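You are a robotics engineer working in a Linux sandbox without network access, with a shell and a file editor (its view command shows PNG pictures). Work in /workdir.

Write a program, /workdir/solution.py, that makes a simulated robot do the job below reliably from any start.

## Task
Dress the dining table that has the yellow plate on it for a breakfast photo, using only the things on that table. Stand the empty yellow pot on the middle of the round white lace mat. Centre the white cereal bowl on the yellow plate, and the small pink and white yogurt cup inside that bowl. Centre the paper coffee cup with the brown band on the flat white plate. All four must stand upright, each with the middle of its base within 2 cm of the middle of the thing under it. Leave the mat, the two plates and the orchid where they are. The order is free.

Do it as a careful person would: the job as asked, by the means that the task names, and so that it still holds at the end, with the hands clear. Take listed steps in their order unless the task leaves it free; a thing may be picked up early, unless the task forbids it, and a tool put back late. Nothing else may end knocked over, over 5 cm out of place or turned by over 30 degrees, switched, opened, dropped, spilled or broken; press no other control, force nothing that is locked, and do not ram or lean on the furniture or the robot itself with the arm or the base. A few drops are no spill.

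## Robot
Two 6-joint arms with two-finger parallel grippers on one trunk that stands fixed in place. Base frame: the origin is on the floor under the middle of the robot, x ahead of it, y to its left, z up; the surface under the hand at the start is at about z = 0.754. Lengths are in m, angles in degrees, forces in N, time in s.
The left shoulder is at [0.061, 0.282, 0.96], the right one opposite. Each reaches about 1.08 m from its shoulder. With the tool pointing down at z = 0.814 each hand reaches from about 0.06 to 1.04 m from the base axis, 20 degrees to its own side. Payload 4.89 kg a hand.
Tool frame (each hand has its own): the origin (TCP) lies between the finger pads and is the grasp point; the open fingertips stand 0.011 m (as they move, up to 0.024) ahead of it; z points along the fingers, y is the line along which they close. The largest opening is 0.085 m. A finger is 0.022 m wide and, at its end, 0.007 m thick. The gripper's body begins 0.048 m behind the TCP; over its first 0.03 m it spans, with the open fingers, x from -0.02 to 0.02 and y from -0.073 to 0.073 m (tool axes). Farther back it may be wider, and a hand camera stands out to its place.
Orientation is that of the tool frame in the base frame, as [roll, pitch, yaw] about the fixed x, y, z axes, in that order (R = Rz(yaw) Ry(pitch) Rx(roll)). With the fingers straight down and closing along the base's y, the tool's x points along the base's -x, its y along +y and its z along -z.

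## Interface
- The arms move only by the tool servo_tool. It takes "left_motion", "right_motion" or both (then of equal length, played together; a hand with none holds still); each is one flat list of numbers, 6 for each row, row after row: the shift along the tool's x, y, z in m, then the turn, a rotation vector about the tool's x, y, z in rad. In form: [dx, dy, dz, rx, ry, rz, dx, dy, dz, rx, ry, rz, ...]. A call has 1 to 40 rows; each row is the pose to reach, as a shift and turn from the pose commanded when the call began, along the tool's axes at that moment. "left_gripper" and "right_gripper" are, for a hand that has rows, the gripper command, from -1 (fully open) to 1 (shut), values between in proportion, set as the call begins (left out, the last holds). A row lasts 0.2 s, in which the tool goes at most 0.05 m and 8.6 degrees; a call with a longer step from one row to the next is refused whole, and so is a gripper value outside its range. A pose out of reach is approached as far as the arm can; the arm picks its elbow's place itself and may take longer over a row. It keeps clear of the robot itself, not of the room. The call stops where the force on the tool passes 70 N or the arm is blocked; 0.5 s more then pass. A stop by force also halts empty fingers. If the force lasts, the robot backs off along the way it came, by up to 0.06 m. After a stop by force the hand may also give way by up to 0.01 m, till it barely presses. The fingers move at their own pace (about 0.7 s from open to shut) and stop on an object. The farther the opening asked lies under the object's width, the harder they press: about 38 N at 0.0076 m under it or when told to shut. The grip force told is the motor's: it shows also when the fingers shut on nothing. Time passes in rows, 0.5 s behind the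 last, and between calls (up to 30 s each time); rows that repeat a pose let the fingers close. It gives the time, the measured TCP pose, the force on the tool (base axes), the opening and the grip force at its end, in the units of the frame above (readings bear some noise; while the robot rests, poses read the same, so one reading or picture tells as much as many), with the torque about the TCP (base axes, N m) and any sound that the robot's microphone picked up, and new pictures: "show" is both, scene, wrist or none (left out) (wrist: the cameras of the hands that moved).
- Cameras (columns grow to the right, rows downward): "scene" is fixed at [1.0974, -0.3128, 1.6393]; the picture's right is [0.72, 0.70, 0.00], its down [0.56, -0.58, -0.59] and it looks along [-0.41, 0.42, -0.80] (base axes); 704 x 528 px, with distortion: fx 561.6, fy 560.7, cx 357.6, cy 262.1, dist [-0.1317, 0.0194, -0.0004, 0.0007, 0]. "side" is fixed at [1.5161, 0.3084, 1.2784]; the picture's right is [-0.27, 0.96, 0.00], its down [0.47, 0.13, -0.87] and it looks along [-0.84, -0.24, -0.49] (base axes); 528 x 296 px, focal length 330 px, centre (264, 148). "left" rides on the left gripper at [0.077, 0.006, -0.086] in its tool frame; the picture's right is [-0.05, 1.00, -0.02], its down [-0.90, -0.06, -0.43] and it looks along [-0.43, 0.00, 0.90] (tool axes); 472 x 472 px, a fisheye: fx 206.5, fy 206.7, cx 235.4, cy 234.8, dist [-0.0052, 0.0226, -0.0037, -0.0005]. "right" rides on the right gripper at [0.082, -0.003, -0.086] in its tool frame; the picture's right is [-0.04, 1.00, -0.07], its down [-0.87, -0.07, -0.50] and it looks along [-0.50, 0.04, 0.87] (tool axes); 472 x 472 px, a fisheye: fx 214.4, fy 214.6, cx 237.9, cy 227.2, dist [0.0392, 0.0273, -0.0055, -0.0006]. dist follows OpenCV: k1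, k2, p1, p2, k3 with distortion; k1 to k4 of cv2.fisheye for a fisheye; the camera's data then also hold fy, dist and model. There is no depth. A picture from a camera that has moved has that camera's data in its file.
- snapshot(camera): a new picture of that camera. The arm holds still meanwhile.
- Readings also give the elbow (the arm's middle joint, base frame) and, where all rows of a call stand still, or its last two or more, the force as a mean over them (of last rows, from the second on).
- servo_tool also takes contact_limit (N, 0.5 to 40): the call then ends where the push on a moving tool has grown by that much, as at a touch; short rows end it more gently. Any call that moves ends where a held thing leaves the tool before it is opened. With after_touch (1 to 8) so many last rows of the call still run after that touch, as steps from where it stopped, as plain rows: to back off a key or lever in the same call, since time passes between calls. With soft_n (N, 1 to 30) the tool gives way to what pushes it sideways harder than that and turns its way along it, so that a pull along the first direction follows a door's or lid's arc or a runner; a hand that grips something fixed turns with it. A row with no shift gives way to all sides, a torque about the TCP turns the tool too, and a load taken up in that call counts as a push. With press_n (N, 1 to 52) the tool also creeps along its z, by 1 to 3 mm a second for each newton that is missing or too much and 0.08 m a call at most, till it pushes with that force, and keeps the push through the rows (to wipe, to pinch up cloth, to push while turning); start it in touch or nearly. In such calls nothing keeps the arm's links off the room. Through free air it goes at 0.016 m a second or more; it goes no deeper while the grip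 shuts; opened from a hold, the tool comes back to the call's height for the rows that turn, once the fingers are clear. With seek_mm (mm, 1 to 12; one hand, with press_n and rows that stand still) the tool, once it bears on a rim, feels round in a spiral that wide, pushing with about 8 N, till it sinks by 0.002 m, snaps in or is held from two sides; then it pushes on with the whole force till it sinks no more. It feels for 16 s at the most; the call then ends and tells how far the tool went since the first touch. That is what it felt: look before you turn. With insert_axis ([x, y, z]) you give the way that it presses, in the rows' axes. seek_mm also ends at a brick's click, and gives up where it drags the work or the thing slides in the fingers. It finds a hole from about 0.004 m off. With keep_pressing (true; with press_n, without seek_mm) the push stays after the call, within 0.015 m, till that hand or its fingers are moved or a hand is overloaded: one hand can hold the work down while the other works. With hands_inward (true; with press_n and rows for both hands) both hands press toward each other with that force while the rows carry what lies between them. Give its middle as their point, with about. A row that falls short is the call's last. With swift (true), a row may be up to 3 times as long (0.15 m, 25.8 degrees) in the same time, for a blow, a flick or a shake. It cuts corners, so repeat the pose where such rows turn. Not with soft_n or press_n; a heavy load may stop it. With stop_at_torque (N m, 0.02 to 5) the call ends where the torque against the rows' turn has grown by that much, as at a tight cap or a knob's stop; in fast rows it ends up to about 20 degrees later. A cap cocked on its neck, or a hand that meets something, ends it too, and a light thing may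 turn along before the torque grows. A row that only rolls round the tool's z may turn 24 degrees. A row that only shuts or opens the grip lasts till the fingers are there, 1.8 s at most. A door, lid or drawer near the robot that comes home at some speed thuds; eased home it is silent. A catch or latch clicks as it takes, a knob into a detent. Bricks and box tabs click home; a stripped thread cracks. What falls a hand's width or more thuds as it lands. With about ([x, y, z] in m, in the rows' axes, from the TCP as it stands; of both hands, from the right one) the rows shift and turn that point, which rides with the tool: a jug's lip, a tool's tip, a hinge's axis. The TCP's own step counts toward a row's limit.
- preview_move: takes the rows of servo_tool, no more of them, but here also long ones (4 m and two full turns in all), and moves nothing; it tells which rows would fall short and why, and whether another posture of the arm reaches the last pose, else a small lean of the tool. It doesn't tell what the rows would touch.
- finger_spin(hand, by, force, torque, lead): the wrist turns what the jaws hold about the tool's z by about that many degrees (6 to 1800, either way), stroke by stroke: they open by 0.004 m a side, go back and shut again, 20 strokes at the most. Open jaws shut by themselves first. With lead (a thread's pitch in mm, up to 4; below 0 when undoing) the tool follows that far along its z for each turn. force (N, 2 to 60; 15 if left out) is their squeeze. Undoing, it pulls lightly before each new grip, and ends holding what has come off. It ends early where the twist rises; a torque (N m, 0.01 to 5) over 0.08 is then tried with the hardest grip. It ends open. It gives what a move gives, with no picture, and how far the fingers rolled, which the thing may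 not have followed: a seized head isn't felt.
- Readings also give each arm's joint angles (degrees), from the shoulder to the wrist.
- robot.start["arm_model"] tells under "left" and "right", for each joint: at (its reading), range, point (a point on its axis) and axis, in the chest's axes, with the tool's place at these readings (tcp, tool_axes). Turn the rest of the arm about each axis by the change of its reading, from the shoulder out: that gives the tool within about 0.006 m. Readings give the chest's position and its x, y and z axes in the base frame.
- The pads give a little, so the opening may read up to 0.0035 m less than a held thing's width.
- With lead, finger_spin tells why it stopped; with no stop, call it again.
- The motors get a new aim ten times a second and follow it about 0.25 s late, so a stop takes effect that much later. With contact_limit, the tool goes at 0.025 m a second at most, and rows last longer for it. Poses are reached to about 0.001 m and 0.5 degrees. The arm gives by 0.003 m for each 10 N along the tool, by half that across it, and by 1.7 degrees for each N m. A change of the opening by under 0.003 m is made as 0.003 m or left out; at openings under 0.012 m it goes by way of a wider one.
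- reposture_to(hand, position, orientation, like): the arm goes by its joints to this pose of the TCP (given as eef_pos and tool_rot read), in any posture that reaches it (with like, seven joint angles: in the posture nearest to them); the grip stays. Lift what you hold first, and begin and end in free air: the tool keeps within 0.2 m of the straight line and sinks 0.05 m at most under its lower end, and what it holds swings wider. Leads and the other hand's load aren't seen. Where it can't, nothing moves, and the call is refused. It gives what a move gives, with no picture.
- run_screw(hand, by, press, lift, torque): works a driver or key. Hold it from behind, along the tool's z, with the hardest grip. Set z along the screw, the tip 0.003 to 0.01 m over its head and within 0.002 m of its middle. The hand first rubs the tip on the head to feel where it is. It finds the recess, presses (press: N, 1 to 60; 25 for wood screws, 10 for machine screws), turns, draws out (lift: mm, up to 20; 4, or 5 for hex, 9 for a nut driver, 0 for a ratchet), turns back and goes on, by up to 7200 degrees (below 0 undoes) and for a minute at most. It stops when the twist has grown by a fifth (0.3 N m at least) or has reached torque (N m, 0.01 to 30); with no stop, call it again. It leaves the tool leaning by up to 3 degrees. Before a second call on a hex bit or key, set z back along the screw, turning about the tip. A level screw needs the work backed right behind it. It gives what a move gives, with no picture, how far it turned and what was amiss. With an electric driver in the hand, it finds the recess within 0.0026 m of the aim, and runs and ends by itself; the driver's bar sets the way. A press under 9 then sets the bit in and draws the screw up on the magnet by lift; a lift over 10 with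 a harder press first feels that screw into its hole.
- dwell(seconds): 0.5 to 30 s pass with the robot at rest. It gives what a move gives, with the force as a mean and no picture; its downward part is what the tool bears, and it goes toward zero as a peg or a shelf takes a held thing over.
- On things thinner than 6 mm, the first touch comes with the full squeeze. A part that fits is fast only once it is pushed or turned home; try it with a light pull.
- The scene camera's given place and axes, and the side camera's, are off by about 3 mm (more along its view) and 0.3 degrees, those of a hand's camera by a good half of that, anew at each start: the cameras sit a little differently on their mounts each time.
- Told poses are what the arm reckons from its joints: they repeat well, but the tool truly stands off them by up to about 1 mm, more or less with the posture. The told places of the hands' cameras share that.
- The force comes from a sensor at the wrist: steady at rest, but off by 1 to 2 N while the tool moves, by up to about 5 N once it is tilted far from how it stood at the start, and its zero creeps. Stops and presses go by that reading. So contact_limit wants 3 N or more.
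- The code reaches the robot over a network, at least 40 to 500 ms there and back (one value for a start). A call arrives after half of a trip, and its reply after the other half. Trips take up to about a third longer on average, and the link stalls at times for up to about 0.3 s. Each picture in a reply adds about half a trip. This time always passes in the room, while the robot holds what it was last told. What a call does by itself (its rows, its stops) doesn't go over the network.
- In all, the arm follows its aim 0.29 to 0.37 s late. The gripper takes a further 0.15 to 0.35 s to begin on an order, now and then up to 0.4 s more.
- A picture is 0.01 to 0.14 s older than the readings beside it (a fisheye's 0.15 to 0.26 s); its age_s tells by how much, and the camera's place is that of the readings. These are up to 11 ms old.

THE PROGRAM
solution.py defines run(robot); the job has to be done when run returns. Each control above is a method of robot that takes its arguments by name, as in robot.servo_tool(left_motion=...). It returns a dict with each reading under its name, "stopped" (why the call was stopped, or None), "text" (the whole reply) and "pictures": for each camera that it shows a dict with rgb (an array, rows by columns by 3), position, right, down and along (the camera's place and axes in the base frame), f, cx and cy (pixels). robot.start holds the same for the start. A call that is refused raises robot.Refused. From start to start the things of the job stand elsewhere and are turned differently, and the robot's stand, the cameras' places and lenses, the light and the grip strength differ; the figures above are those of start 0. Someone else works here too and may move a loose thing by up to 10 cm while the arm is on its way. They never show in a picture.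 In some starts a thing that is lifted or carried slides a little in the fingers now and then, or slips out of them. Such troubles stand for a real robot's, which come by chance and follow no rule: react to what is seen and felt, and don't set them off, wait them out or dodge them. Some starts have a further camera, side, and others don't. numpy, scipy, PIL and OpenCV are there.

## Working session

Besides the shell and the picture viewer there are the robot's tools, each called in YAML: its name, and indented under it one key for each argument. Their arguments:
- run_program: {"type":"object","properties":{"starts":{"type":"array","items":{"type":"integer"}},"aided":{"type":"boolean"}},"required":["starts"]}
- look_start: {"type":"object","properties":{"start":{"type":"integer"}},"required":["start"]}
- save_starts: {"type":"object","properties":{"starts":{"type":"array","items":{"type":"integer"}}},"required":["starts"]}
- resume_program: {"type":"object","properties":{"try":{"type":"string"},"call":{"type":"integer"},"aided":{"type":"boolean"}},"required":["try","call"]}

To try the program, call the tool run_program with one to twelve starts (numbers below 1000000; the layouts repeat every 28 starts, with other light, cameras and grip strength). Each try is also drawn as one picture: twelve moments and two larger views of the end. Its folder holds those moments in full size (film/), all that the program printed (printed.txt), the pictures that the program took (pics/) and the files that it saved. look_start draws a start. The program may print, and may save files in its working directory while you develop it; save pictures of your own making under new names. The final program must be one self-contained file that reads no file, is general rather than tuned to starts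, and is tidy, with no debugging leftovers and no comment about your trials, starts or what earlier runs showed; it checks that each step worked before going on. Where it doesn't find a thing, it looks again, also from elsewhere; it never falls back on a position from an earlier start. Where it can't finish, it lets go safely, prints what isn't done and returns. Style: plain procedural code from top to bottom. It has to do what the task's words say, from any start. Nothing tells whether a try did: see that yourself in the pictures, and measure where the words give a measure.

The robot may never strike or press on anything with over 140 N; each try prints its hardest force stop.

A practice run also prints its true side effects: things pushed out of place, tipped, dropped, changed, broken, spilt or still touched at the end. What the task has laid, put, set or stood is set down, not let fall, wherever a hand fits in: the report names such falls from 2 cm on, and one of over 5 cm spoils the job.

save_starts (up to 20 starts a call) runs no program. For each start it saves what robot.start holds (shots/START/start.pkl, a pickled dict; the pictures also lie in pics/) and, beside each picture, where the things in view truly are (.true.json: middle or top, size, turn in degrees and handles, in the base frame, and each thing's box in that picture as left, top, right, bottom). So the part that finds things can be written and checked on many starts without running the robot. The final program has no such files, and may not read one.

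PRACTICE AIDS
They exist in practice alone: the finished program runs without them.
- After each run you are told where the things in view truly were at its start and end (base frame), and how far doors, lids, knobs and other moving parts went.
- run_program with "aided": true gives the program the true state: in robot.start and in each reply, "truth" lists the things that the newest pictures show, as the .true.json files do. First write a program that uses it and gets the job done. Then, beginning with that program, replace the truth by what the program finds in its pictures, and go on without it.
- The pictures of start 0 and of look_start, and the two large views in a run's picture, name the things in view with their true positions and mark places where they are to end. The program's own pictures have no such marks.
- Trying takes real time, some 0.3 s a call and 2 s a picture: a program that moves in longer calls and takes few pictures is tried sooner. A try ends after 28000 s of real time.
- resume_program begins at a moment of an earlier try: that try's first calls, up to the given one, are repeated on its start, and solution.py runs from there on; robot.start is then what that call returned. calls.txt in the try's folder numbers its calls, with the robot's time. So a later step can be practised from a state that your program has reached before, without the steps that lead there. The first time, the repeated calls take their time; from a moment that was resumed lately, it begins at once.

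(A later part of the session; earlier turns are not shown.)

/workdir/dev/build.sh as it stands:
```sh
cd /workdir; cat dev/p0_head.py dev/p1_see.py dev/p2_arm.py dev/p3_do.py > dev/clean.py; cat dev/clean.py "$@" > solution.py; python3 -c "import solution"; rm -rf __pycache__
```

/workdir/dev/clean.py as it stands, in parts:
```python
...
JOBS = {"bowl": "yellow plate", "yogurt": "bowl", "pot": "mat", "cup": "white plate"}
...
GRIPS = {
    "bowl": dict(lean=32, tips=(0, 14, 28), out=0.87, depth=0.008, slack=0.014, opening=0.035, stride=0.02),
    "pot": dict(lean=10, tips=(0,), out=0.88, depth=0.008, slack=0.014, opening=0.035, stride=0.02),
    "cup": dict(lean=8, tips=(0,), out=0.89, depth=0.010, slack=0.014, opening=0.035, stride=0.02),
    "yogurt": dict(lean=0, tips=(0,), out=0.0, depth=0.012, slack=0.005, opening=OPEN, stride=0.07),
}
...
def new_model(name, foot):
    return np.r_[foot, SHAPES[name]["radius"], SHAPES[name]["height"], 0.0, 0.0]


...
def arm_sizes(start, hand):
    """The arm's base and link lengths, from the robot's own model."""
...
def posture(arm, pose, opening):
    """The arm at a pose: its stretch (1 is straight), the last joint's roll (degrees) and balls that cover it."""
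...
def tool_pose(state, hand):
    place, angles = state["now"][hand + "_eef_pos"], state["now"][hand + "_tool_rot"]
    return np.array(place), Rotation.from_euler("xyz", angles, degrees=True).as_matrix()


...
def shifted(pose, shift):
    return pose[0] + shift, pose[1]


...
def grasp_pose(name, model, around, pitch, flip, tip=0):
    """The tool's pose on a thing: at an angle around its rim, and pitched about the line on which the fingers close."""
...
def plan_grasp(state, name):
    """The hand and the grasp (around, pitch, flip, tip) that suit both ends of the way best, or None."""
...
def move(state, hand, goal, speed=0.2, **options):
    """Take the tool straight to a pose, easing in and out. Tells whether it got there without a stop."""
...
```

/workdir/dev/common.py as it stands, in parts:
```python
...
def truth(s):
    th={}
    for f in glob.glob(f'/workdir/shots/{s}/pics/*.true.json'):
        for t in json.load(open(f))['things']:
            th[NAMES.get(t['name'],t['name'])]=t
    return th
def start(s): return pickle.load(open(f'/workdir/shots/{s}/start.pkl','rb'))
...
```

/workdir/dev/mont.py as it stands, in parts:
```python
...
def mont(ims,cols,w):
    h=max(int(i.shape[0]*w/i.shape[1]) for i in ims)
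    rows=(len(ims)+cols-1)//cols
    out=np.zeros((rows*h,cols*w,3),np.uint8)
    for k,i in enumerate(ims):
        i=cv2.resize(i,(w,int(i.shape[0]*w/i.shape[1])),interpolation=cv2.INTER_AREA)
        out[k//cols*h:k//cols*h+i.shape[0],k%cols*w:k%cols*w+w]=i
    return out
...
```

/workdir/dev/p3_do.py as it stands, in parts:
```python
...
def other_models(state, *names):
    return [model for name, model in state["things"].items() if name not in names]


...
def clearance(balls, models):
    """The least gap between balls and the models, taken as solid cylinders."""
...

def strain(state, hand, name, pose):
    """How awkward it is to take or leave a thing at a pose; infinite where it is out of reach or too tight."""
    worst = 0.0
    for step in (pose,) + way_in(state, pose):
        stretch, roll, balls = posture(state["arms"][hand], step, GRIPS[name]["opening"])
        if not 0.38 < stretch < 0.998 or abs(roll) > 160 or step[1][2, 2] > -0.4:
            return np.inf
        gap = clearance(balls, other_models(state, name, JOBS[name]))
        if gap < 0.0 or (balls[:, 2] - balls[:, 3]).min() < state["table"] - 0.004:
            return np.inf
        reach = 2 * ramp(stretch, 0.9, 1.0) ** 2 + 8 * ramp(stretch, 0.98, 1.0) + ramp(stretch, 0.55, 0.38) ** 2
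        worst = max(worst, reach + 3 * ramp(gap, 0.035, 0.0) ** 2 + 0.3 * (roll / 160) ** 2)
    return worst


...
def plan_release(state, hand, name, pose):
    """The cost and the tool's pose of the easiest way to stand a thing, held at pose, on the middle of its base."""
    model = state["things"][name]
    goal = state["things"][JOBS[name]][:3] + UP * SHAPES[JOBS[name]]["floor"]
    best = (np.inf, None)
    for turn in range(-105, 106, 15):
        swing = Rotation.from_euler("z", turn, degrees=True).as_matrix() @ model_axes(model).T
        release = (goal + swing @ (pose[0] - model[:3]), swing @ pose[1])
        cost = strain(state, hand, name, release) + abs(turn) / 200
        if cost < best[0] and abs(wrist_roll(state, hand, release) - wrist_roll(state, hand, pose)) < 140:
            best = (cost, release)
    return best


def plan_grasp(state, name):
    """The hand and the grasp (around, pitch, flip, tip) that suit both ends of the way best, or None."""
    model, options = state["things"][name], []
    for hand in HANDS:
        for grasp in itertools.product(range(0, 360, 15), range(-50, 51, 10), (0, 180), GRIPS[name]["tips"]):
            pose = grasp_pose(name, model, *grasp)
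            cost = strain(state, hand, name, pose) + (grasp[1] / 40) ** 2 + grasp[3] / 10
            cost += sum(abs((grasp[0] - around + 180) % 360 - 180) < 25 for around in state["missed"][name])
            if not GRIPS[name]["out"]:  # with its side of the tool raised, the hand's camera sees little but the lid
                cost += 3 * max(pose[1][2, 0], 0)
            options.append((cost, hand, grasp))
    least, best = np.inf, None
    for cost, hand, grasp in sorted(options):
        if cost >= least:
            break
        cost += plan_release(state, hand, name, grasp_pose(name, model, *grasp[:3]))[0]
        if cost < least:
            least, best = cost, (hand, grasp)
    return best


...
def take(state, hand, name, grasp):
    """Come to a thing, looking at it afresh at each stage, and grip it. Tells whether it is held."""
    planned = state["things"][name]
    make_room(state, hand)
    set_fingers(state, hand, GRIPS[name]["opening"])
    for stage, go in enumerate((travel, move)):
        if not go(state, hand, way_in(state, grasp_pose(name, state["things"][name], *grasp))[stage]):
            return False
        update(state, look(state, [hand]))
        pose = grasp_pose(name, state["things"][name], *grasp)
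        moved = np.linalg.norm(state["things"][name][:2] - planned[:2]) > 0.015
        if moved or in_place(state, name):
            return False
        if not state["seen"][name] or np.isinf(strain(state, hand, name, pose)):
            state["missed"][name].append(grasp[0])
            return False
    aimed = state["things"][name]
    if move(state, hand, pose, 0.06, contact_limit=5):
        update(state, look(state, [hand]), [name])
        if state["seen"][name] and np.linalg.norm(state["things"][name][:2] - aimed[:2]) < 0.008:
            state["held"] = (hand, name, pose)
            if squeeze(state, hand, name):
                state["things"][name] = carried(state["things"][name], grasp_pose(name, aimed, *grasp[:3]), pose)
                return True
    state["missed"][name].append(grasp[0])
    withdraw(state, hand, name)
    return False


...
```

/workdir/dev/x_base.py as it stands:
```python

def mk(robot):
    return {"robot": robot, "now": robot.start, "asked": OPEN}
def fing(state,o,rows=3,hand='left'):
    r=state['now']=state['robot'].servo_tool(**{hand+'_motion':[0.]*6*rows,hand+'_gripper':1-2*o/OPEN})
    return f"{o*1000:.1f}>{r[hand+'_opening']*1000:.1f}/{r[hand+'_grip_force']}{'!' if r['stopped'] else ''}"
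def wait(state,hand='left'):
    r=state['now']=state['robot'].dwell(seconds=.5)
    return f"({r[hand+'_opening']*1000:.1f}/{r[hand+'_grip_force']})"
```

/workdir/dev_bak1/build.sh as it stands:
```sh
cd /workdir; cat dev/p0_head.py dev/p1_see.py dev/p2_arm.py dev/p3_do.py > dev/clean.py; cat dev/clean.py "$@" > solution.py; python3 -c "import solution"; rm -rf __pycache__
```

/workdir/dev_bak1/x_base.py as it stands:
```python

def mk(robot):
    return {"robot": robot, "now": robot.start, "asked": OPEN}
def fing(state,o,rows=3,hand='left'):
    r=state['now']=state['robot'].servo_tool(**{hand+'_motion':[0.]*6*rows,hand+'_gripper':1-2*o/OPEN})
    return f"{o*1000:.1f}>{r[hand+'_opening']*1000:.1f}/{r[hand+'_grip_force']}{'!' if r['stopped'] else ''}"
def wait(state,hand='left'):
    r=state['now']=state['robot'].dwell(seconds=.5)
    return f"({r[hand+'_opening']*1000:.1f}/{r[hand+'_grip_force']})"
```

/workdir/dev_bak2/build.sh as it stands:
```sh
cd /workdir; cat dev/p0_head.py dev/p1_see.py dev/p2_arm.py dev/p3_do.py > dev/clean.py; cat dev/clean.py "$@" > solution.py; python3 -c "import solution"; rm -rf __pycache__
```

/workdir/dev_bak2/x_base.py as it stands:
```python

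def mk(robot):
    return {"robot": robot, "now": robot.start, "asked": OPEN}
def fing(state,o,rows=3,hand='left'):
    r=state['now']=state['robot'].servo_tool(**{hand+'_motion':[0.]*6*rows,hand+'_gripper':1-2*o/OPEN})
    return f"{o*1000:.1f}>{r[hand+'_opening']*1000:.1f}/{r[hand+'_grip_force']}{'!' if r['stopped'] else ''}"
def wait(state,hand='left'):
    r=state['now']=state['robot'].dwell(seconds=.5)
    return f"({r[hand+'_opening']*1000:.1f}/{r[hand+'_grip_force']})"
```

resume_program:
  try: "072_start193"
  call: 124
  aided: true

```text
start 193: the program ran to its end; ended at 173 s after 16 calls; force stops 0; side effects: left yogurt is still touched; picture: runs/074_start193/film.png
truly, at the start (base frame, m): short crock middle [0.826, -0.208, 0.818], turned -173.0 degrees; plastic lace doily middle [0.975, -0.044, 0.761], turned -173.0 degrees; cereal bowl middle [1.044, 0.222, 0.785], turned -173.0 degrees; waffle plate middle [0.8, 0.208, 0.768], turned -173.0 degrees; yogurt cup middle [0.905, 0.378, 0.791], turned -173.0 degrees; paper coffee cup middle [0.623, -0.212, 0.815], turned -173.0 degrees; breakfast plate middle [0.674, 0.003, 0.768], turned -173.0 degrees
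truly, at the end (base frame, m): short crock middle [0.826, -0.208, 0.818], turned -173.0 degrees; plastic lace doily middle [0.975, -0.044, 0.761], turned -173.0 degrees; cereal bowl middle [0.801, 0.208, 0.789], turned -177.0 degrees; waffle plate middle [0.8, 0.208, 0.768], turned -173.0 degrees; yogurt cup middle [0.871, 0.321, 0.858], turned -173.0 degrees; paper coffee cup middle [0.623, -0.212, 0.815], turned -173.0 degrees; breakfast plate middle [0.674, 0.003, 0.768], turned -173.0 degrees
0.0675 1.5 [0.8718, 0.3221, 0.8757] [-179.9, 10.0, 179.9] None
134.9 [0.871, 0.321, 0.858] -173.0 0 0.0675 1.4
137.4 [0.871, 0.321, 0.858] -173.0 0 0.0675 1.2
141.0 [0.871, 0.321, 0.858] -173.0 0 0.0675 1.4
145.3 [0.871, 0.321, 0.858] -173.0 0 0.0675 1.2
150.8 [0.871, 0.321, 0.858] -173.0 0 0.0675 1.3
157.1 [0.871, 0.321, 0.858] -173.0 0 0.0675 1.9
164.6 [0.871, 0.321, 0.858] -173.0 0 0.0675 1.7
173.0 [0.871, 0.321, 0.858] -173.0 0 0.0675 1.2
```

View /workdir/dev/v.png

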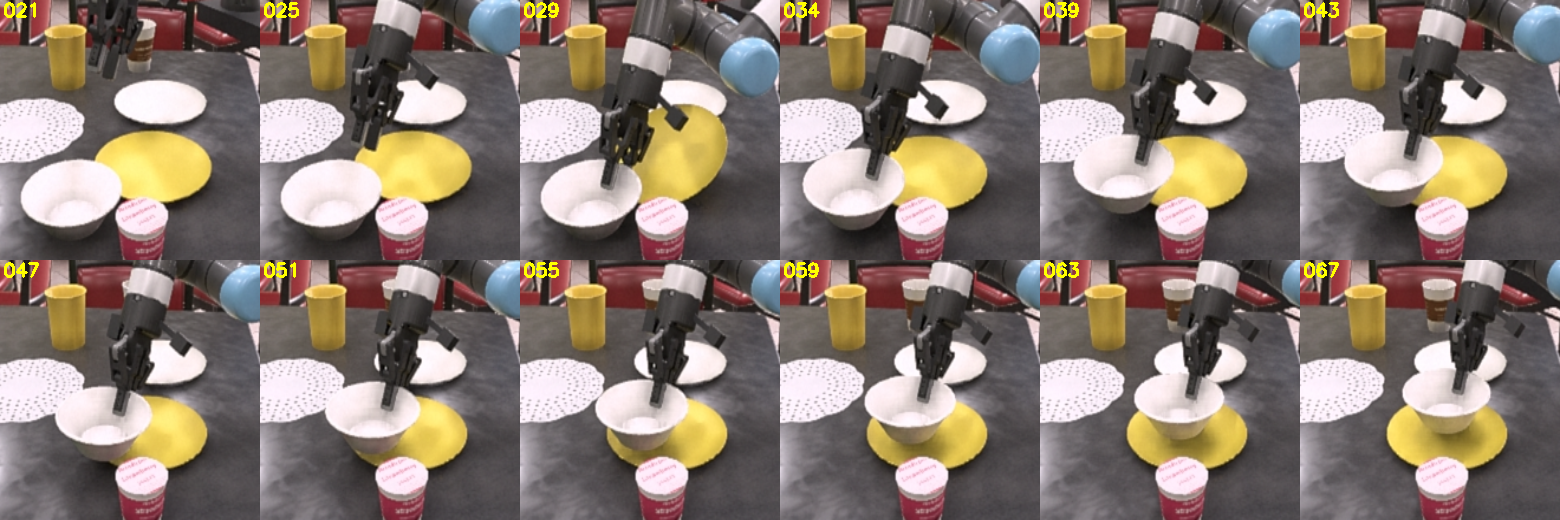

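```bash
cd /workdir && cat > /tmp/c.py <<'EOF'
def run(robot):
    s=mk(robot); p=tool_pose(s,'left')
    for k in range(1,9):
        move(s,'left',shifted(p,np.array([-.035,-.057,0])*k/4),.02); r=s['now']
        t=[t for t in robot.snapshot(camera='side')['truth'] if 'yog' in t['name']][0]
        print(r['clock'],t['centre'],t['yaw'],t['tilt'],r['left_opening'],r['left_grip_force'],r['stopped'])
        if r['left_grip_force']<.3: break
EOF
sh dev/build.sh dev/x_base.py /tmp/c.py; head -32 runs/072_start196/calls.txt | awk '{printf "%s:%s:%s ", $1,$2,substr($4,1,2)}'; python3 - <<'EOF'
import cv2,numpy as np,glob,sys
sys.path.insert(0,'dev'); from mont import mont
ims=[]
for cam,sl in (('scene',np.s_[120:400,330:610]),('left',np.s_[40:440,36:436])):
    fs=[f for f in sorted(glob.glob(f'runs/072_start196/pics/*_{cam}.png')) if int(f.split('/')[-1][:3])<37]
    for f in [fs[0]]+fs[-4:]:
        i=cv2.resize(cv2.imread(f)[sl],(310,310)); cv2.putText(i,f.split('/')[-1][:3],(3,16),0,.6,(0,255,255),2); ims.append(i)
cv2.imwrite('dev/v.png',mont(ims,5,310))
EOF
```

```text
1:9.8:se 2:11.7:se 3:16.0:se 4:16.1:sn 5:16.2:sn 6:16.3:sn 7:19.3:se 8:19.4:sn 9:19.5:sn 10:19.5:sn 11:21.0:sn 12:21.1:sn 13:21.2:sn 14:24.6:se 15:27.1:se 16:28.8:se 17:28.9:sn 18:29.0:sn 19:29.1:sn 20:32.2:se 21:32.3:sn 22:32.4:sn 23:32.5:sn 24:36.6:se 25:36.7:sn 26:36.8:sn 27:36.9:sn 28:39.2:se 29:40.7:se 30:40.8:sn 31:40.9:sn 32:41.0:sn 
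```

resume_program:
  try: "072_start193"
  call: 124
  aided: true

```text
start 193: the program ran to its end; ended at 156 s after 16 calls; force stops 0; side effects: left yogurt is still touched; picture: runs/075_start193/film.png
truly, at the start (base frame, m): short crock middle [0.826, -0.208, 0.818], turned -173.0 degrees; plastic lace doily middle [0.975, -0.044, 0.761], turned -173.0 degrees; cereal bowl middle [1.044, 0.222, 0.785], turned -173.0 degrees; waffle plate middle [0.8, 0.208, 0.768], turned -173.0 degrees; yogurt cup middle [0.905, 0.378, 0.791], turned -173.0 degrees; paper coffee cup middle [0.623, -0.212, 0.815], turned -173.0 degrees; breakfast plate middle [0.674, 0.003, 0.768], turned -173.0 degrees
truly, at the end (base frame, m): short crock middle [0.826, -0.208, 0.818], turned -173.0 degrees; plastic lace doily middle [0.975, -0.044, 0.761], turned -173.0 degrees; cereal bowl middle [0.801, 0.208, 0.789], turned -177.0 degrees; waffle plate middle [0.8, 0.208, 0.768], turned -173.0 degrees; yogurt cup middle [0.801, 0.207, 0.859], turned -173.0 degrees; paper coffee cup middle [0.623, -0.212, 0.815], turned -173.0 degrees; breakfast plate middle [0.674, 0.003, 0.768], turned -173.0 degrees
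136.1 [0.862, 0.307, 0.858] -173.0 0 0.0675 1.4 None
138.9 [0.853, 0.293, 0.859] -173.0 0 0.0675 1.2 None
141.8 [0.844, 0.279, 0.858] -173.0 0 0.0675 1.4 None
144.6 [0.835, 0.264, 0.858] -173.0 0 0.0675 1.2 None
147.4 [0.827, 0.25, 0.858] -173.0 0 0.0675 1.3 None
150.2 [0.818, 0.236, 0.859] -173.0 0 0.0675 1.9 None
153.0 [0.809, 0.222, 0.858] -173.0 0 0.0675 1.7 None
155.8 [0.801, 0.207, 0.859] -173.0 0 0.0675 1.2 None
```

View /workdir/dev/v.png

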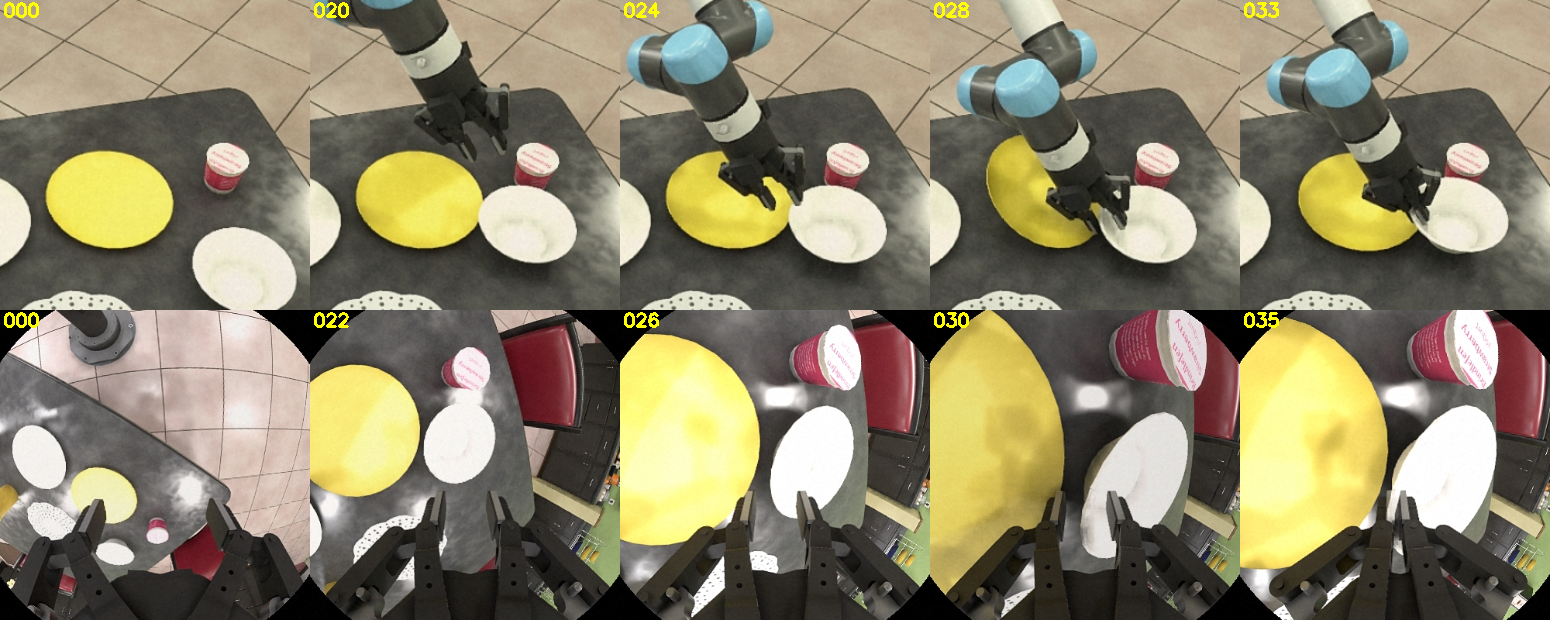

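```bash
cd /workdir && python3 - <<'EOF'
def sub(path, old, new):
    s=open(path).read(); assert s.count(old)==1,(path,old,s.count(old)); open(path,'w').write(s.replace(old,new))
p3='dev/p3_do.py'
if 'def strain(state, hand, name, pose):' in open(p3).read():
    sub(p3,'''def strain(state, hand, name, pose):
    """How awkward it is to take or leave a thing at a pose; infinite where it is out of reach or too tight."""
    worst = 0.0
''','''def strain(state, hand, name, pose, foot):
    """How awkward it is to take or leave a thing at a pose; infinite where it is out of reach or too tight.

    The arm has to miss all other things but those under the thing's foot.
    """
    neighbours = [model for model in other_models(state, name) if np.linalg.norm(model[:2] - foot[:2]) > model[3]]
    worst = 0.0
''')
    sub(p3,"clearance(balls, other_models(state, name, JOBS[name]))","clearance(balls, neighbours)")
    sub(p3,"strain(state, hand, name, release)","strain(state, hand, name, release, goal)")
    sub(p3,"cost = strain(state, hand, name, pose)","cost = strain(state, hand, name, pose, model[:3])")
    sub(p3,"np.isinf(strain(state, hand, name, pose))","np.isinf(strain(state, hand, name, pose, planned[:3]))")
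EOF
grep -n "strain(" dev/p3_do.py; cat dev/t_reach.py; cat > /tmp/c.py <<'EOF'
def run(robot):
    s=mk(robot); p=tool_pose(s,'left')
    for v in (.03,.05,.07,.1,.1,.15,.2,.24):
        move(s,'left',shifted(p,np.array([-.035,-.057,0])),v); move(s,'left',p,v); r=s['now']
        t=[t for t in robot.snapshot(camera='side')['truth'] if 'yog' in t['name']][0]
        print(v,r['clock'],t['centre'],t['yaw'],t['tilt'],r['left_opening'],r['left_grip_force'],r['stopped'])
        if r['left_grip_force']<.3: break
EOF
sh dev/build.sh dev/x_base.py /tmp/c.py
```

```text
164:def strain(state, hand, name, pose, foot):
200:        cost = strain(state, hand, name, release, goal) + abs(turn) / 200
212:            cost = strain(state, hand, name, pose, model[:3]) + (grasp[1] / 40) ** 2 + grasp[3] / 10
368:        if not state["seen"][name] or np.isinf(strain(state, hand, name, pose, planned[:3])):
import sys,time; sys.path.insert(0,'dev')
from common import *
from clean import *
st=start(7); arms={h:arm_sizes(st,h) for h in HANDS}; print(arms)
# distance of each thing from nearest/each base over all starts
D={n:[] for n in SHAPES}
for s in range(100):
    st=start(s); th=truth(s); arms={h:arm_sizes(st,h) for h in HANDS}
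    for n in SHAPES: D[n].append([np.linalg.norm(np.array(th[n]['centre'][:2])-arms[h]['base'][:2]) for h in HANDS]+[th[n]['turn'] if 'turn' in th[n] else 0])
for n in SHAPES:
    d=np.array(D[n]); a=np.array([truth(s)['mat']['centre'][1]>.3 for s in range(100)])
    print(n,'A: L',d[~a,0].min().round(2),d[~a,0].max().round(2),'R',d[~a,1].min().round(2),d[~a,1].max().round(2),'near max',d[~a,:2].min(1).max().round(2),'| B: L',d[a,0].min().round(2),d[a,0].max().round(2),'R',d[a,1].min().round(2),d[a,1].max().round(2))
state={"arms":arms,"table":.754,"things":{}}
for n in JOBS:
    for d in np.arange(1.3,.9,-.01):
        m=new_model(n,np.r_[arms['left']['base'][:2]+[d,0],.754]); state['things']={n:m}
        ok=[g for g in itertools.product(range(90,271,15),range(-50,51,10),(0,180),GRIPS[n]["tips"]) if np.isfinite(strain(state,'left',n,grasp_pose(n,m,*g)))]
        if ok:
            p=grasp_pose(n,m,*ok[0]); print(n,round(d,2),ok,[round(posture(arms['left'],q,.03)[0],3) for q in (p,)+way_in(state,p)]); break
```

resume_program:
  try: "072_start193"
  call: 124
  aided: true

```text
start 193: the program ran to its end; ended at 177 s after 24 calls; force stops 0; side effects: left yogurt is still touched; picture: runs/076_start193/film.png
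truly, at the start (base frame, m): short crock middle [0.826, -0.208, 0.818], turned -173.0 degrees; plastic lace doily middle [0.975, -0.044, 0.761], turned -173.0 degrees; cereal bowl middle [1.044, 0.222, 0.785], turned -173.0 degrees; waffle plate middle [0.8, 0.208, 0.768], turned -173.0 degrees; yogurt cup middle [0.905, 0.378, 0.791], turned -173.0 degrees; paper coffee cup middle [0.623, -0.212, 0.815], turned -173.0 degrees; breakfast plate middle [0.674, 0.003, 0.768], turned -173.0 degrees
truly, at the end (base frame, m): short crock middle [0.826, -0.208, 0.818], turned -173.0 degrees; plastic lace doily middle [0.975, -0.044, 0.761], turned -173.0 degrees; cereal bowl middle [0.801, 0.208, 0.789], turned -177.0 degrees; waffle plate middle [0.8, 0.208, 0.768], turned -173.0 degrees; yogurt cup middle [0.871, 0.322, 0.859], turned -173.0 degrees; paper coffee cup middle [0.623, -0.212, 0.815], turned -173.0 degrees; breakfast plate middle [0.674, 0.003, 0.768], turned -173.0 degrees
0.03 142.7 [0.871, 0.321, 0.858] -173.0 0 0.0675 1.2 None
0.05 149.2 [0.87, 0.321, 0.858] -173.0 0 0.0675 1.2 None
0.07 155.0 [0.87, 0.32, 0.859] -173.0 0 0.0675 1.9 None
0.1 159.6 [0.871, 0.322, 0.858] -173.0 0 0.0675 1.2 None
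0.1 164.6 [0.87, 0.321, 0.858] -173.0 0 0.0675 1.3 None
0.15 168.8 [0.87, 0.321, 0.858] -173.0 0 0.0675 1.2 None
0.2 172.6 [0.87, 0.322, 0.859] -173.0 0 0.0675 1.6 None
0.24 176.4 [0.871, 0.322, 0.859] -173.0 0 0.0675 0.9 None
```

```bash
cd /workdir && cat > /tmp/c.py <<'EOF'
def run(robot):
    r=robot.start; print(r['left_opening'],r['left_grip_force'],r['left_eef_pos'],r['left_tool_rot'],r['stopped'],r.get('heard'))
EOF
sh dev/build.sh /tmp/c.py; cat > dev/t_sweep.py <<'EOF'
import sys,os; os.environ['OMP_NUM_THREADS']='1'; sys.path.insert(0,'dev')
from common import *
import clean as M, final_063 as O
from multiprocessing import Pool
def f(a):
    s,name=a; rng=np.random.default_rng(s); st=start(s); th=truth(s)
    z=th['mat']['centre'][2]; T={n:M.new_model(n,np.r_[th[n]['centre'][:2],z]) for n in M.SHAPES}
    for n in M.JOBS:
        if n==name: break
        T[n][:3]=T[M.JOBS[n]][:3]+[0,0,.004]
    to=T[M.JOBS[name]][:2]-T[name][:2]; a0=np.arctan2(to[1],to[0])
    while True:
        a=a0+rng.uniform(-1.3,1.3); p=T[name][:2]+rng.uniform(.02,.1)*np.array([np.cos(a),np.sin(a)])
        gap=min(np.linalg.norm(p-m[:2])-m[3]-T[name][3] for n,m in T.items() if n!=name)
        if -.005<gap<.02: break
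    T[name][:2]=p
    S=dict(arms={h:M.arm_sizes(st,h) for h in M.HANDS},table=z,things=T,missed={n:[] for n in M.JOBS}); out=[s,name,round(gap*1000)]
    for X in (O,M):
        r=X.plan_grasp(S,name)
        out+=[r,r and round(1000*M.clearance(M.posture(S['arms'][r[0]],M.grasp_pose(name,T[name],*r[1]),M.GRIPS[name]['opening'])[2],M.other_models(S,name)))]
    return out
with Pool(2) as P:
    for r in P.map(f,[(s,'bowl') for s in range(16)]+[(s,'yogurt') for s in range(10)]+[(s,n) for s in range(2) for n in('pot','cup')],1): print(*r)
EOF
timeout 560 python3 dev/t_sweep.py
```

```text
0 bowl 15 ('left', (135, 0, 0, 0)) 25 ('left', (120, 0, 0, 0)) 31
1 bowl 3 ('left', (210, 0, 180, 0)) 8 ('left', (165, -10, 0, 0)) 17
2 bowl 8 ('left', (210, 0, 180, 0)) 0 ('left', (255, 30, 180, 0)) 34
3 bowl 17 ('left', (135, 0, 0, 0)) 15 ('left', (120, 0, 0, 0)) 30
4 bowl 15 ('left', (120, 0, 0, 0)) 60 ('left', (120, 0, 0, 0)) 60
5 bowl 2 ('left', (90, 0, 0, 0)) 70 ('left', (90, 0, 0, 0)) 70
6 bowl 17 ('left', (210, 0, 180, 0)) 16 ('left', (225, 10, 180, 0)) 29
7 bowl 0 ('left', (195, 0, 180, 0)) -6 ('left', (240, 30, 180, 0)) 31
8 bowl 15 ('left', (210, 0, 180, 0)) 13 ('left', (240, 20, 180, 0)) 38
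9 bowl 0 ('left', (210, 0, 180, 0)) -8 ('left', (255, 10, 180, 0)) 37
10 bowl 19 ('left', (210, 0, 180, 0)) 11 ('left', (240, 10, 180, 0)) 26
11 bowl 5 ('left', (300, 0, 180, 0)) 61 ('left', (300, 0, 180, 0)) 61
12 bowl -3 ('left', (210, 0, 180, 0)) -9 ('left', (255, 30, 180, 0)) 26
13 bowl 6 ('left', (300, 0, 180, 0)) 68 ('left', (300, 0, 180, 0)) 68
14 bowl 6 ('left', (120, 0, 0, 0)) 38 ('left', (120, 0, 0, 0)) 38
15 bowl 4 ('left', (120, 0, 0, 0)) 56 ('left', (120, 0, 0, 0)) 56
0 yogurt 13 ('left', (90, -10, 0, 0)) 32 ('left', (90, -10, 0, 0)) 32
1 yogurt 14 ('left', (120, -10, 0, 0)) 32 ('left', (120, -10, 0, 0)) 32
2 yogurt 5 ('left', (330, 0, 180, 0)) 38 ('left', (330, 0, 180, 0)) 38
3 yogurt 20 ('left', (75, -10, 0, 0)) 27 ('left', (75, -10, 0, 0)) 27
4 yogurt 12 ('left', (165, 0, 0, 0)) 41 ('left', (165, 0, 0, 0)) 41
5 yogurt 14 ('left', (135, 0, 0, 0)) 35 ('left', (135, 0, 0, 0)) 35
6 yogurt 13 ('left', (120, 0, 0, 0)) 36 ('left', (120, 0, 0, 0)) 36
7 yogurt 19 ('left', (120, -10, 0, 0)) 35 ('left', (120, -10, 0, 0)) 35
8 yogurt 11 ('left', (120, -10, 0, 0)) 33 ('left', (120, -10, 0, 0)) 33
9 yogurt -3 ('left', (330, 0, 180, 0)) 31 ('left', (330, 0, 180, 0)) 31
0 pot 11 ('right', (255, 20, 180, 0)) 51 ('right', (255, 20, 180, 0)) 51
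0 cup -1 ('right', (120, 0, 0, 0)) 58 ('right', (120, 0, 0, 0)) 58
1 pot 9 ('right', (240, 10, 180, 0)) 110 ('right', (240, 10, 180, 0)) 110
1 cup 0 ('right', (105, 0, 0, 0)) 55 ('right', (105, 0, 0, 0)) 55
```

resume_program:
  try: "072_start193"
  call: 125

```text
start 193: the program ran to its end; ended at 136 s after 0 calls; force stops 0; side effects: left yogurt is still touched; picture: runs/077_start193/film.png
truly, at the start (base frame, m): short crock middle [0.826, -0.208, 0.818], turned -173.0 degrees; plastic lace doily middle [0.975, -0.044, 0.761], turned -173.0 degrees; cereal bowl middle [1.044, 0.222, 0.785], turned -173.0 degrees; waffle plate middle [0.8, 0.208, 0.768], turned -173.0 degrees; yogurt cup middle [0.905, 0.378, 0.791], turned -173.0 degrees; paper coffee cup middle [0.623, -0.212, 0.815], turned -173.0 degrees; breakfast plate middle [0.674, 0.003, 0.768], turned -173.0 degrees
truly, at the end (base frame, m): short crock middle [0.826, -0.208, 0.818], turned -173.0 degrees; plastic lace doily middle [0.975, -0.044, 0.761], turned -173.0 degrees; cereal bowl middle [0.801, 0.208, 0.789], turned -177.0 degrees; waffle plate middle [0.8, 0.208, 0.768], turned -173.0 degrees; yogurt cup middle [0.836, 0.265, 0.858], turned -173.0 degrees; paper coffee cup middle [0.623, -0.212, 0.815], turned -173.0 degrees; breakfast plate middle [0.674, 0.003, 0.768], turned -173.0 degrees
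0.0675 1.5 [0.8373, 0.2658, 0.8754] [-179.9, 10.0, 179.9] None None
```

```bash
cd /workdir && sh dev/build.sh && awk 'length>120' solution.py && wc -l solution.py && python3 -m py_compile solution.py && diff dev/final_063.py solution.py
```

```text
897 solution.py
508,509c508,513
< def strain(state, hand, name, pose):
<     """How awkward it is to take or leave a thing at a pose; infinite where it is out of reach or too tight."""
---
> def strain(state, hand, name, pose, foot):
>     """How awkward it is to take or leave a thing at a pose; infinite where it is out of reach or too tight.
> 
>     The arm has to miss all other things but those under the thing's foot.
>     """
>     neighbours = [model for model in other_models(state, name) if np.linalg.norm(model[:2] - foot[:2]) > model[3]]
515c519
<         gap = clearance(balls, other_models(state, name, JOBS[name]))
---
>         gap = clearance(balls, neighbours)
540c544
<         cost = strain(state, hand, name, release) + abs(turn) / 200
---
>         cost = strain(state, hand, name, release, goal) + abs(turn) / 200
552c556
<             cost = strain(state, hand, name, pose) + (grasp[1] / 40) ** 2 + grasp[3] / 10
---
>             cost = strain(state, hand, name, pose, model[:3]) + (grasp[1] / 40) ** 2 + grasp[3] / 10
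708c712
<         if not state["seen"][name] or np.isinf(strain(state, hand, name, pose)):
---
>         if not state["seen"][name] or np.isinf(strain(state, hand, name, pose, planned[:3])):
```

```bash
cd /workdir && cat dev/build.sh && cat dev/p0_head.py dev/p1_see.py
```

```text
cd /workdir; cat dev/p0_head.py dev/p1_see.py dev/p2_arm.py dev/p3_do.py > dev/clean.py; cat dev/clean.py "$@" > solution.py; python3 -c "import solution"; rm -rf __pycache__
"""Dress the breakfast table: bowl on the yellow plate, yogurt in the bowl, pot on the mat, cup on the white plate.

Every thing is a round shape whose outline is fitted to the edges in the pictures of all cameras.
Open things are pinched by the rim, the yogurt is taken gently round its top, and all are set down by touch.
"""
import itertools

import cv2
import numpy as np
from scipy.spatial.transform import Rotation

UP = np.array([0.0, 0.0, 1.0])
DOWN = np.diag([-1.0, 1.0, -1.0])  # the tool's axes with the fingers straight down

# What goes on what, in the order of work.
JOBS = {"bowl": "yellow plate", "yogurt": "bowl", "pot": "mat", "cup": "white plate"}

# Usual sizes (m), refined from the pictures. floor: height of the surface that bears another thing.
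# wall: radius at the foot and at the top, as shares of the rim's. lip: share of that radius where the colour is read.
# band: its colour, and its ends as shares of the height. tint: how far the rim shows by colour, not by whiteness.
# rough: how far the outline strays from the model. vary: share by which the size may differ.
SHAPES = {
    "yellow plate": dict(colour="yellow", tint=0.55, radius=0.105, height=0.014, floor=0.004, rough=0.001, vary=0.02),
    "white plate": dict(colour="white", radius=0.105, height=0.014, floor=0.004, rough=0.001, vary=0.02),
    "mat": dict(colour="white", radius=0.1245, height=0.001, floor=0.001, rough=0.0025, vary=0.02),
    "bowl": dict(colour="white", radius=0.075, height=0.048, floor=0.004, rough=0.001, vary=0.02),
    "pot": dict(colour="yellow", tint=1.0, radius=0.048, height=0.115, wall=(0.84, 0.93), rough=0.001, vary=0.05),
    "cup": dict(colour="white", radius=0.0445, height=0.108, wall=(0.63, 0.97), band=("brown", 0.2, 0.745),
                lip=0.95, rough=0.001, vary=0.02),
    "yogurt": dict(colour="white", radius=0.035, height=0.061, wall=(0.74, 0.93), band=("pink", 0.16, 0.81),
                   rough=0.001, vary=0.02),
}

HANDS = ("left", "right")
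OPEN = 0.085
# Balls (x, y, z, radius in the tool frame) that cover the palm, the flange, the hand camera and the box opposite it.
GRIPPER_BODY = [[0, 0, -0.09, 0.041], [0, 0, -0.135, 0.043], [0, 0, -0.185, 0.045],
                [0.088, 0, -0.1, 0.028], [-0.046, 0, -0.093, 0.028]]

# lean: slant of the pinched wall (degrees). tips: further slants that gain reach, and tip the thing as it is pinched.
# out: the grasp point's share of the rim's radius. depth: its way under the rim. slack: the slide that a hold can bear.
# stride: the way carried between two looks.
GRIPS = {
    "bowl": dict(lean=32, tips=(0, 14, 28), out=0.87, depth=0.008, slack=0.014, opening=0.035, stride=0.02),
    "pot": dict(lean=10, tips=(0,), out=0.88, depth=0.008, slack=0.014, opening=0.035, stride=0.02),
    "cup": dict(lean=8, tips=(0,), out=0.89, depth=0.010, slack=0.014, opening=0.035, stride=0.02),
    "yogurt": dict(lean=0, tips=(0,), out=0.0, depth=0.012, slack=0.005, opening=OPEN, stride=0.07),
}
SHORT_FALL = 0.04  # m, height up to which a thing may be carried in a doubtful hold
GENTLE = (1.7, 4.5)  # N, the least and the most that the fingers are asked to press on the yogurt
SEEN = 0.5  # confidence from which a thing counts as seen
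CENTRED = 0.012  # m, leaves room for the cameras' error within the 2 cm asked
UPRIGHT = np.radians(8)
TOPPLED = np.radians(40)


# ---------------------------------------------------------------- pictures

def ramp(values, zero, one):
    return np.clip((values - zero) / (one - zero), 0, 1)


def make_view(camera, picture, balls, aim):
    """A picture with its colour maps and edge maps.

    balls are the parts of the robot that may hide things; aim is the known error of the camera's mounting (px).
    """
    rgb = cv2.GaussianBlur(picture["rgb"].astype(np.float32), (0, 0), 0.7)
    hue, saturation, high = cv2.split(cv2.cvtColor(rgb, cv2.COLOR_RGB2HSV))
    low = rgb.min(axis=2)
    yellowness = (rgb[..., :2].min(axis=2) - rgb[..., 2]) / (high + 1)
    colours = {"white": ramp(low, 90, 140) * ramp(yellowness, 0.24, 0.08) * ramp(saturation, 0.4, 0.25),
               "yellow": ramp(yellowness / (1 + (255 - high) / 100), 0.03, 0.16) * ramp(np.abs(hue - 57), 32, 22),
               "brown": ramp(saturation, 0.15, 0.35) * ramp(np.abs(hue - 24), 24, 16),
               "pink": ramp(saturation, 0.15, 0.35) * ramp(np.abs((hue + 195) % 360 - 180), 35, 20)}
    slopes = [cv2.Sobel(layer, cv2.CV_32F, 1 - k, k, scale=1 / 8) for layer in (low, high - 1.2 * low) for k in (0, 1)]
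    position = np.array(picture["position"], float)
    balls = balls[np.linalg.norm(balls[:, :3] - position, axis=1) > balls[:, 3] + 0.03]
    return dict(picture, camera=camera, position=position, colours=colours, slopes=np.dstack(slopes), balls=balls,
                aim=aim, axes=np.array([picture["right"], picture["down"], picture["along"]], float))


def project(view, points):
    """Pixels of base-frame points, and whether they lie in the picture."""
    local = (points - view["position"]) @ view["axes"].T
    aside = np.hypot(local[..., 0], local[..., 1]) + 1e-9
    rows, columns = view["rgb"].shape[:2]
    k = np.zeros(5) if view.get("dist") is None else view["dist"]
    if view.get("model") == "fisheye":
        t = np.arctan2(aside, local[..., 2])
        bent = t * np.polyval([k[3], k[2], k[1], k[0], 1], t * t)
        inside = (t < 1.4) & (bent * view["f"] < 0.48 * max(rows, columns))
    else:
        t = np.minimum(aside / np.maximum(local[..., 2], 1e-6), 1.5)
        bent = t * np.polyval([k[4], k[1], k[0], 1], t * t)
        inside = t < 1.5
    u = view["cx"] + view["aim"][0] + view["f"] * local[..., 0] * bent / aside
    v = view["cy"] + view["aim"][1] + view.get("fy", view["f"]) * local[..., 1] * bent / aside
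    return np.stack([u, v], axis=-1), inside & (u > 2) & (u < columns - 3) & (v > 2) & (v < rows - 3)


def sample(image, pixels):
    """The image's values at a two-dimensional array of pixels."""
    return cv2.remap(image, pixels.astype(np.float32), None, cv2.INTER_LINEAR)


# ---------------------------------------------------------------- shape models
# A model is a vector: the foot's x, y, z; rim radius; height; tilt about x and y.

def new_model(name, foot):
    return np.r_[foot, SHAPES[name]["radius"], SHAPES[name]["height"], 0.0, 0.0]


def model_axes(model):
    return Rotation.from_rotvec([model[5], model[6], 0]).as_matrix()


def leaning(model):
    return np.linalg.norm(model[5:])


def model_points(model, marks):
    """Base-frame points of marks, which are rows of (angle, share of the radius, share of the height)."""
    angle, out, up = marks[:, :3].T
    radius = model[3] * out
    return model[:3] + np.c_[radius * np.cos(angle), radius * np.sin(angle), model[4] * up] @ model_axes(model).T


def mark_rows(*columns):
    return np.stack(np.broadcast_arrays(*columns), axis=1).astype(float)


def outline(name, model, eye):
    """Marks on the edges that face the eye, and marks on surfaces with the colour that they should show.

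    An edge's row goes on with a small step along it (angle, radius, height), which has the thing's colour on its
    left as seen from the eye, and with its tint: 0 if the edge shows by whiteness, 1 if by colour.
    """
    shape = SHAPES[name]
    around = np.linspace(0, 2 * np.pi, 48 if "wall" in shape else 72, endpoint=False)
    edges = [mark_rows(around, 1, 1, 0.01, 0, 0, shape.get("tint", 0))]
    patches = [(shape["colour"], mark_rows(around[::2], shape.get("lip", 0.9), 1))]
    if "wall" in shape:
        foot, flare = shape["wall"][0], shape["wall"][1] - shape["wall"][0]
        x, y, z = (eye - model[:3]) @ model_axes(model)
        facing = np.arctan2(y, x)
        span = np.arccos(np.clip(model[3] * (foot + flare * z / model[4]) / np.hypot(x, y), -1, 1))
        if z - model[4] < 0.25 * np.hypot(x, y):  # the top shows too little to tell its colour
            patches = []
        if z < model[4]:  # only the rim's near side shows, from below
            edges = [mark_rows(around[np.cos(around - facing) > np.cos(span)], 1, 1, -0.01, 0, 0, shape.get("tint", 0))]
        if span > 0.7:
            front = facing + np.linspace(-0.8, 0.8, 14) * span
            colour, lower, upper = shape.get("band", (shape["colour"], 0.0, 0.9))
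            up = np.linspace(lower + 0.08, upper - 0.08, 8)
            for side, step in ((span, 0.01), (-span, -0.01)):
                edges.append(mark_rows(facing + side, foot + flare * up, up, 0, flare * step, step, 1))
            if "band" in shape:
                edges.append(mark_rows(front, foot + flare * lower, lower, -0.01, 0, 0, 0))
                edges.append(mark_rows(front, foot + flare * upper, upper, 0.01, 0, 0, 0))
            else:
                edges.append(mark_rows(front, foot, 0.01, 0.01, 0, 0, 1))
            up = np.resize(up[[1, 3, 6]], len(front))
            patches.append((colour, mark_rows(front, foot + flare * up, up)))
    return np.vstack(edges), patches


def behind_disc(eye, points, model, up, radius):
    """Whether the sight lines to points pass through a disc on a model's axis, at a share of its height."""
    axis = model_axes(model)[:, 2]
    middle = model[:3] + axis * model[4] * up
    share = (middle - eye) @ axis / ((points - eye) @ axis - 1e-12)
    crossings = eye + share[:, None] * (points - eye)
    return (share > 0) & (share < 0.999) & (np.linalg.norm(crossings - middle, axis=1) < radius)


def in_sight(view, points, model, others):
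    """Which points of a model are in the picture and hidden neither by its own top, other things nor the robot.

    A thing that stands inside another shows through that one's mouth.
    """
    eye = view["position"]
    clear = project(view, points)[1] & ~behind_disc(eye, points, model, 1, model[3] + 0.002)
    for other in others:
        if np.linalg.norm(model[:2] - other[:2]) < other[3] - model[3]:
            clear &= behind_disc(eye, points, other, 1, other[3] - 0.006) | ~behind_disc(eye, points, other, 1, np.inf)
            continue
        for up in np.linspace(1, 0.1, 1 + int(other[4] / 0.02)):
            clear &= ~behind_disc(eye, points, other, up, other[3] * (0.7 + 0.3 * up) + 0.003)
    rays, balls = points - eye, view["balls"][:, :3] - eye
    share = np.clip(rays @ balls.T / (rays ** 2).sum(axis=1, keepdims=True), 0, 1)
    gaps = np.linalg.norm(share[..., None] * rays[:, None] - balls, axis=2) - view["balls"][:, 3]
    return clear & (gaps > 0).all(axis=1)


def match_edges(view, shift, name, model, others, reach):
    """Seek the picture's edges within reach (m) of the model's outline, which the camera's own error shifts (px).

    Gives for each outline point its miss (px), whether it found an edge, whether it lies white on white, its normal
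    and how it moves with the model's numbers, and then the pixels per metre; or None if too little is in sight.
    """
    marks = outline(name, model, view["position"])[0]
    marks = marks[in_sight(view, model_points(model, marks), model, others)]
    if len(marks) < 15:
        return None
    points = model_points(model, marks)
    pixels = project(view, points)[0]
    along = project(view, model_points(model, marks[:, :3] + marks[:, 3:6]))[0] - pixels
    along /= np.linalg.norm(along, axis=1, keepdims=True) + 1e-12
    normal = np.c_[along[:, 1], -along[:, 0]]
    scale = view["f"] / np.linalg.norm(points - view["position"], axis=1).mean()
    width = max(2.0, reach * scale)
    steps = np.arange(-1.5 * width, 1.5 * width + 0.25, 0.25)
    slopes = sample(view["slopes"], (pixels + shift)[:, None] + steps[:, None] * normal[:, None])
    slopes = slopes[..., :2] + marks[:, 6, None, None] * (slopes[..., 2:] - slopes[..., :2])
    strength = (slopes * normal[:, None]).sum(axis=2) - np.abs((slopes * along[:, None]).sum(axis=2))
    inner = strength[:, 1:-1]
    peaks = (inner >= strength[:, :-2]) & (inner > strength[:, 2:]) & (inner > 7)
    votes = peaks * np.sqrt(np.abs(inner)) * np.exp(-0.5 * (steps[1:-1] / width) ** 2)
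    moves = [((project(view, model_points(model + 1e-4 * unit, marks))[0] - pixels) * normal).sum(axis=1) / 1e-4
             for unit in np.eye(len(model))]
    blank = sample(view["colours"]["white"], (pixels + shift + 2 * normal * [[[1]], [[-1]]])).min(axis=0) > 0.5
    return steps[1:-1][votes.argmax(axis=1)], peaks.any(axis=1), blank, normal, np.array(moves).T, scale


def colour_match(view, shift, name, model, others):
    """How well (0 to 1) the model's surfaces show their colours."""
    match = 1.0
    for colour, marks in outline(name, model, view["position"])[1]:
        points = model_points(model, marks)
        points = points[in_sight(view, points, model, others)]
        if len(points) > 5:
            shown = sample(view["colours"][colour], (project(view, points)[0] + shift)[None])
            match = min(match, np.percentile(shown, 65))
    return match


def fit_model(views, name, guess, spread, others):
    """Fit a model to the edges in all views, keeping within about spread of the guess.

    Gives the model and, for each view that has it in sight, (view, outline points, share confirmed, camera's shift).
    """
    count = len(guess)
    model, shifts, support = guess.copy(), np.zeros((len(views), 2)), []
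    for reach in (0.014, 0.012, 0.009, 0.006, 0.004, 0.004, 0.003, 0.003):
        stiffness = np.r_[1 / spread ** 2, np.ones(shifts.size)]
        rows, misses, support = [np.zeros((0, len(stiffness)))], [np.zeros(0)], []
        for k, view in enumerate(views):
            match = match_edges(view, shifts[k], name, model, others, reach)
            if match is None:
                continue
            miss, found, blank, normal, moves, scale = match
            own = slice(count + 2 * k, count + 2 * k + 2)
            mounting = np.hypot(0.003 * scale, np.radians(0.3) * view["f"])
            stiffness[own] = (mounting * (0.6 if view["camera"] in ("left", "right") else 1.0)) ** -2
            noise = np.hypot(0.6, SHAPES[name]["rough"] * scale)
            weight = found / (2 * noise) / np.hypot(1, miss / max(noise, 0.3 * reach * scale)) ** 2
            block = np.zeros((len(miss), len(stiffness)))
            block[:, :count], block[:, own] = moves, normal
            rows.append(block * weight[:, None])
            misses.append(miss * weight)
            confirmed = found & (np.abs(miss) < 1.8 * noise)
            excused = 0.7 * np.sum(blank & ~confirmed) if "band" in SHAPES[name] else 0
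            support.append((k, len(miss) - excused, confirmed.sum() / (len(miss) - excused)))
        rows, misses = np.vstack(rows), np.concatenate(misses)
        pull = stiffness * np.r_[guess - model, -shifts.ravel()]
        step = np.linalg.solve(rows.T @ rows + np.diag(stiffness), rows.T @ misses + pull)
        model, shifts = model + step[:count], shifts + step[count:].reshape(-1, 2)
    return model, [(views[k], points, share * colour_match(views[k], shifts[k], name, model, others), shifts[k])
                   for k, points, share in support]


def confidence(support):
    """The share of the outline in sight that the pictures confirm; a short stretch of outline counts for less."""
    return sum(points * share for _, points, share, _ in support) / (10 + sum(points for _, points, _, _ in support))


def likely_places(views, name, level):
    """Places on the table where the views show a rim of the thing's size and colour, and its band."""
    shape, cell = SHAPES[name], 0.005
    grid = np.stack(np.meshgrid(np.arange(0.2, 1.4, cell), np.arange(-1.2, 1.2, cell), [level]), axis=-1)[:, :, 0]
    span = np.arange(-30, 31) * cell
    beyond = np.hypot(*np.meshgrid(span, span)) - shape["radius"]
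    outside = (beyond > 0) & (beyond < 0.015)
    signs = [(shape["colour"], 1.0, (beyond < 0) & (beyond > -0.015))]
    if "band" in shape:
        signs.append((shape["band"][0], 0.5, beyond < 0))
    score = np.zeros(grid.shape[:2])
    for colour, up, inside in signs:
        kernel = inside / inside.sum() - outside / outside.sum()
        for view in views:
            pixels, shown = project(view, grid + UP * shape["height"] * up)
            from_above = sample(view["colours"][colour], pixels) * shown
            score += np.maximum(cv2.filter2D(from_above, -1, kernel), 0) ** 1.5
    places = []
    for _ in range(5):
        places.append(grid[np.unravel_index(score.argmax(), score.shape)])
        score[np.linalg.norm(grid - places[-1], axis=2) < 0.03] = -1
    return places
```

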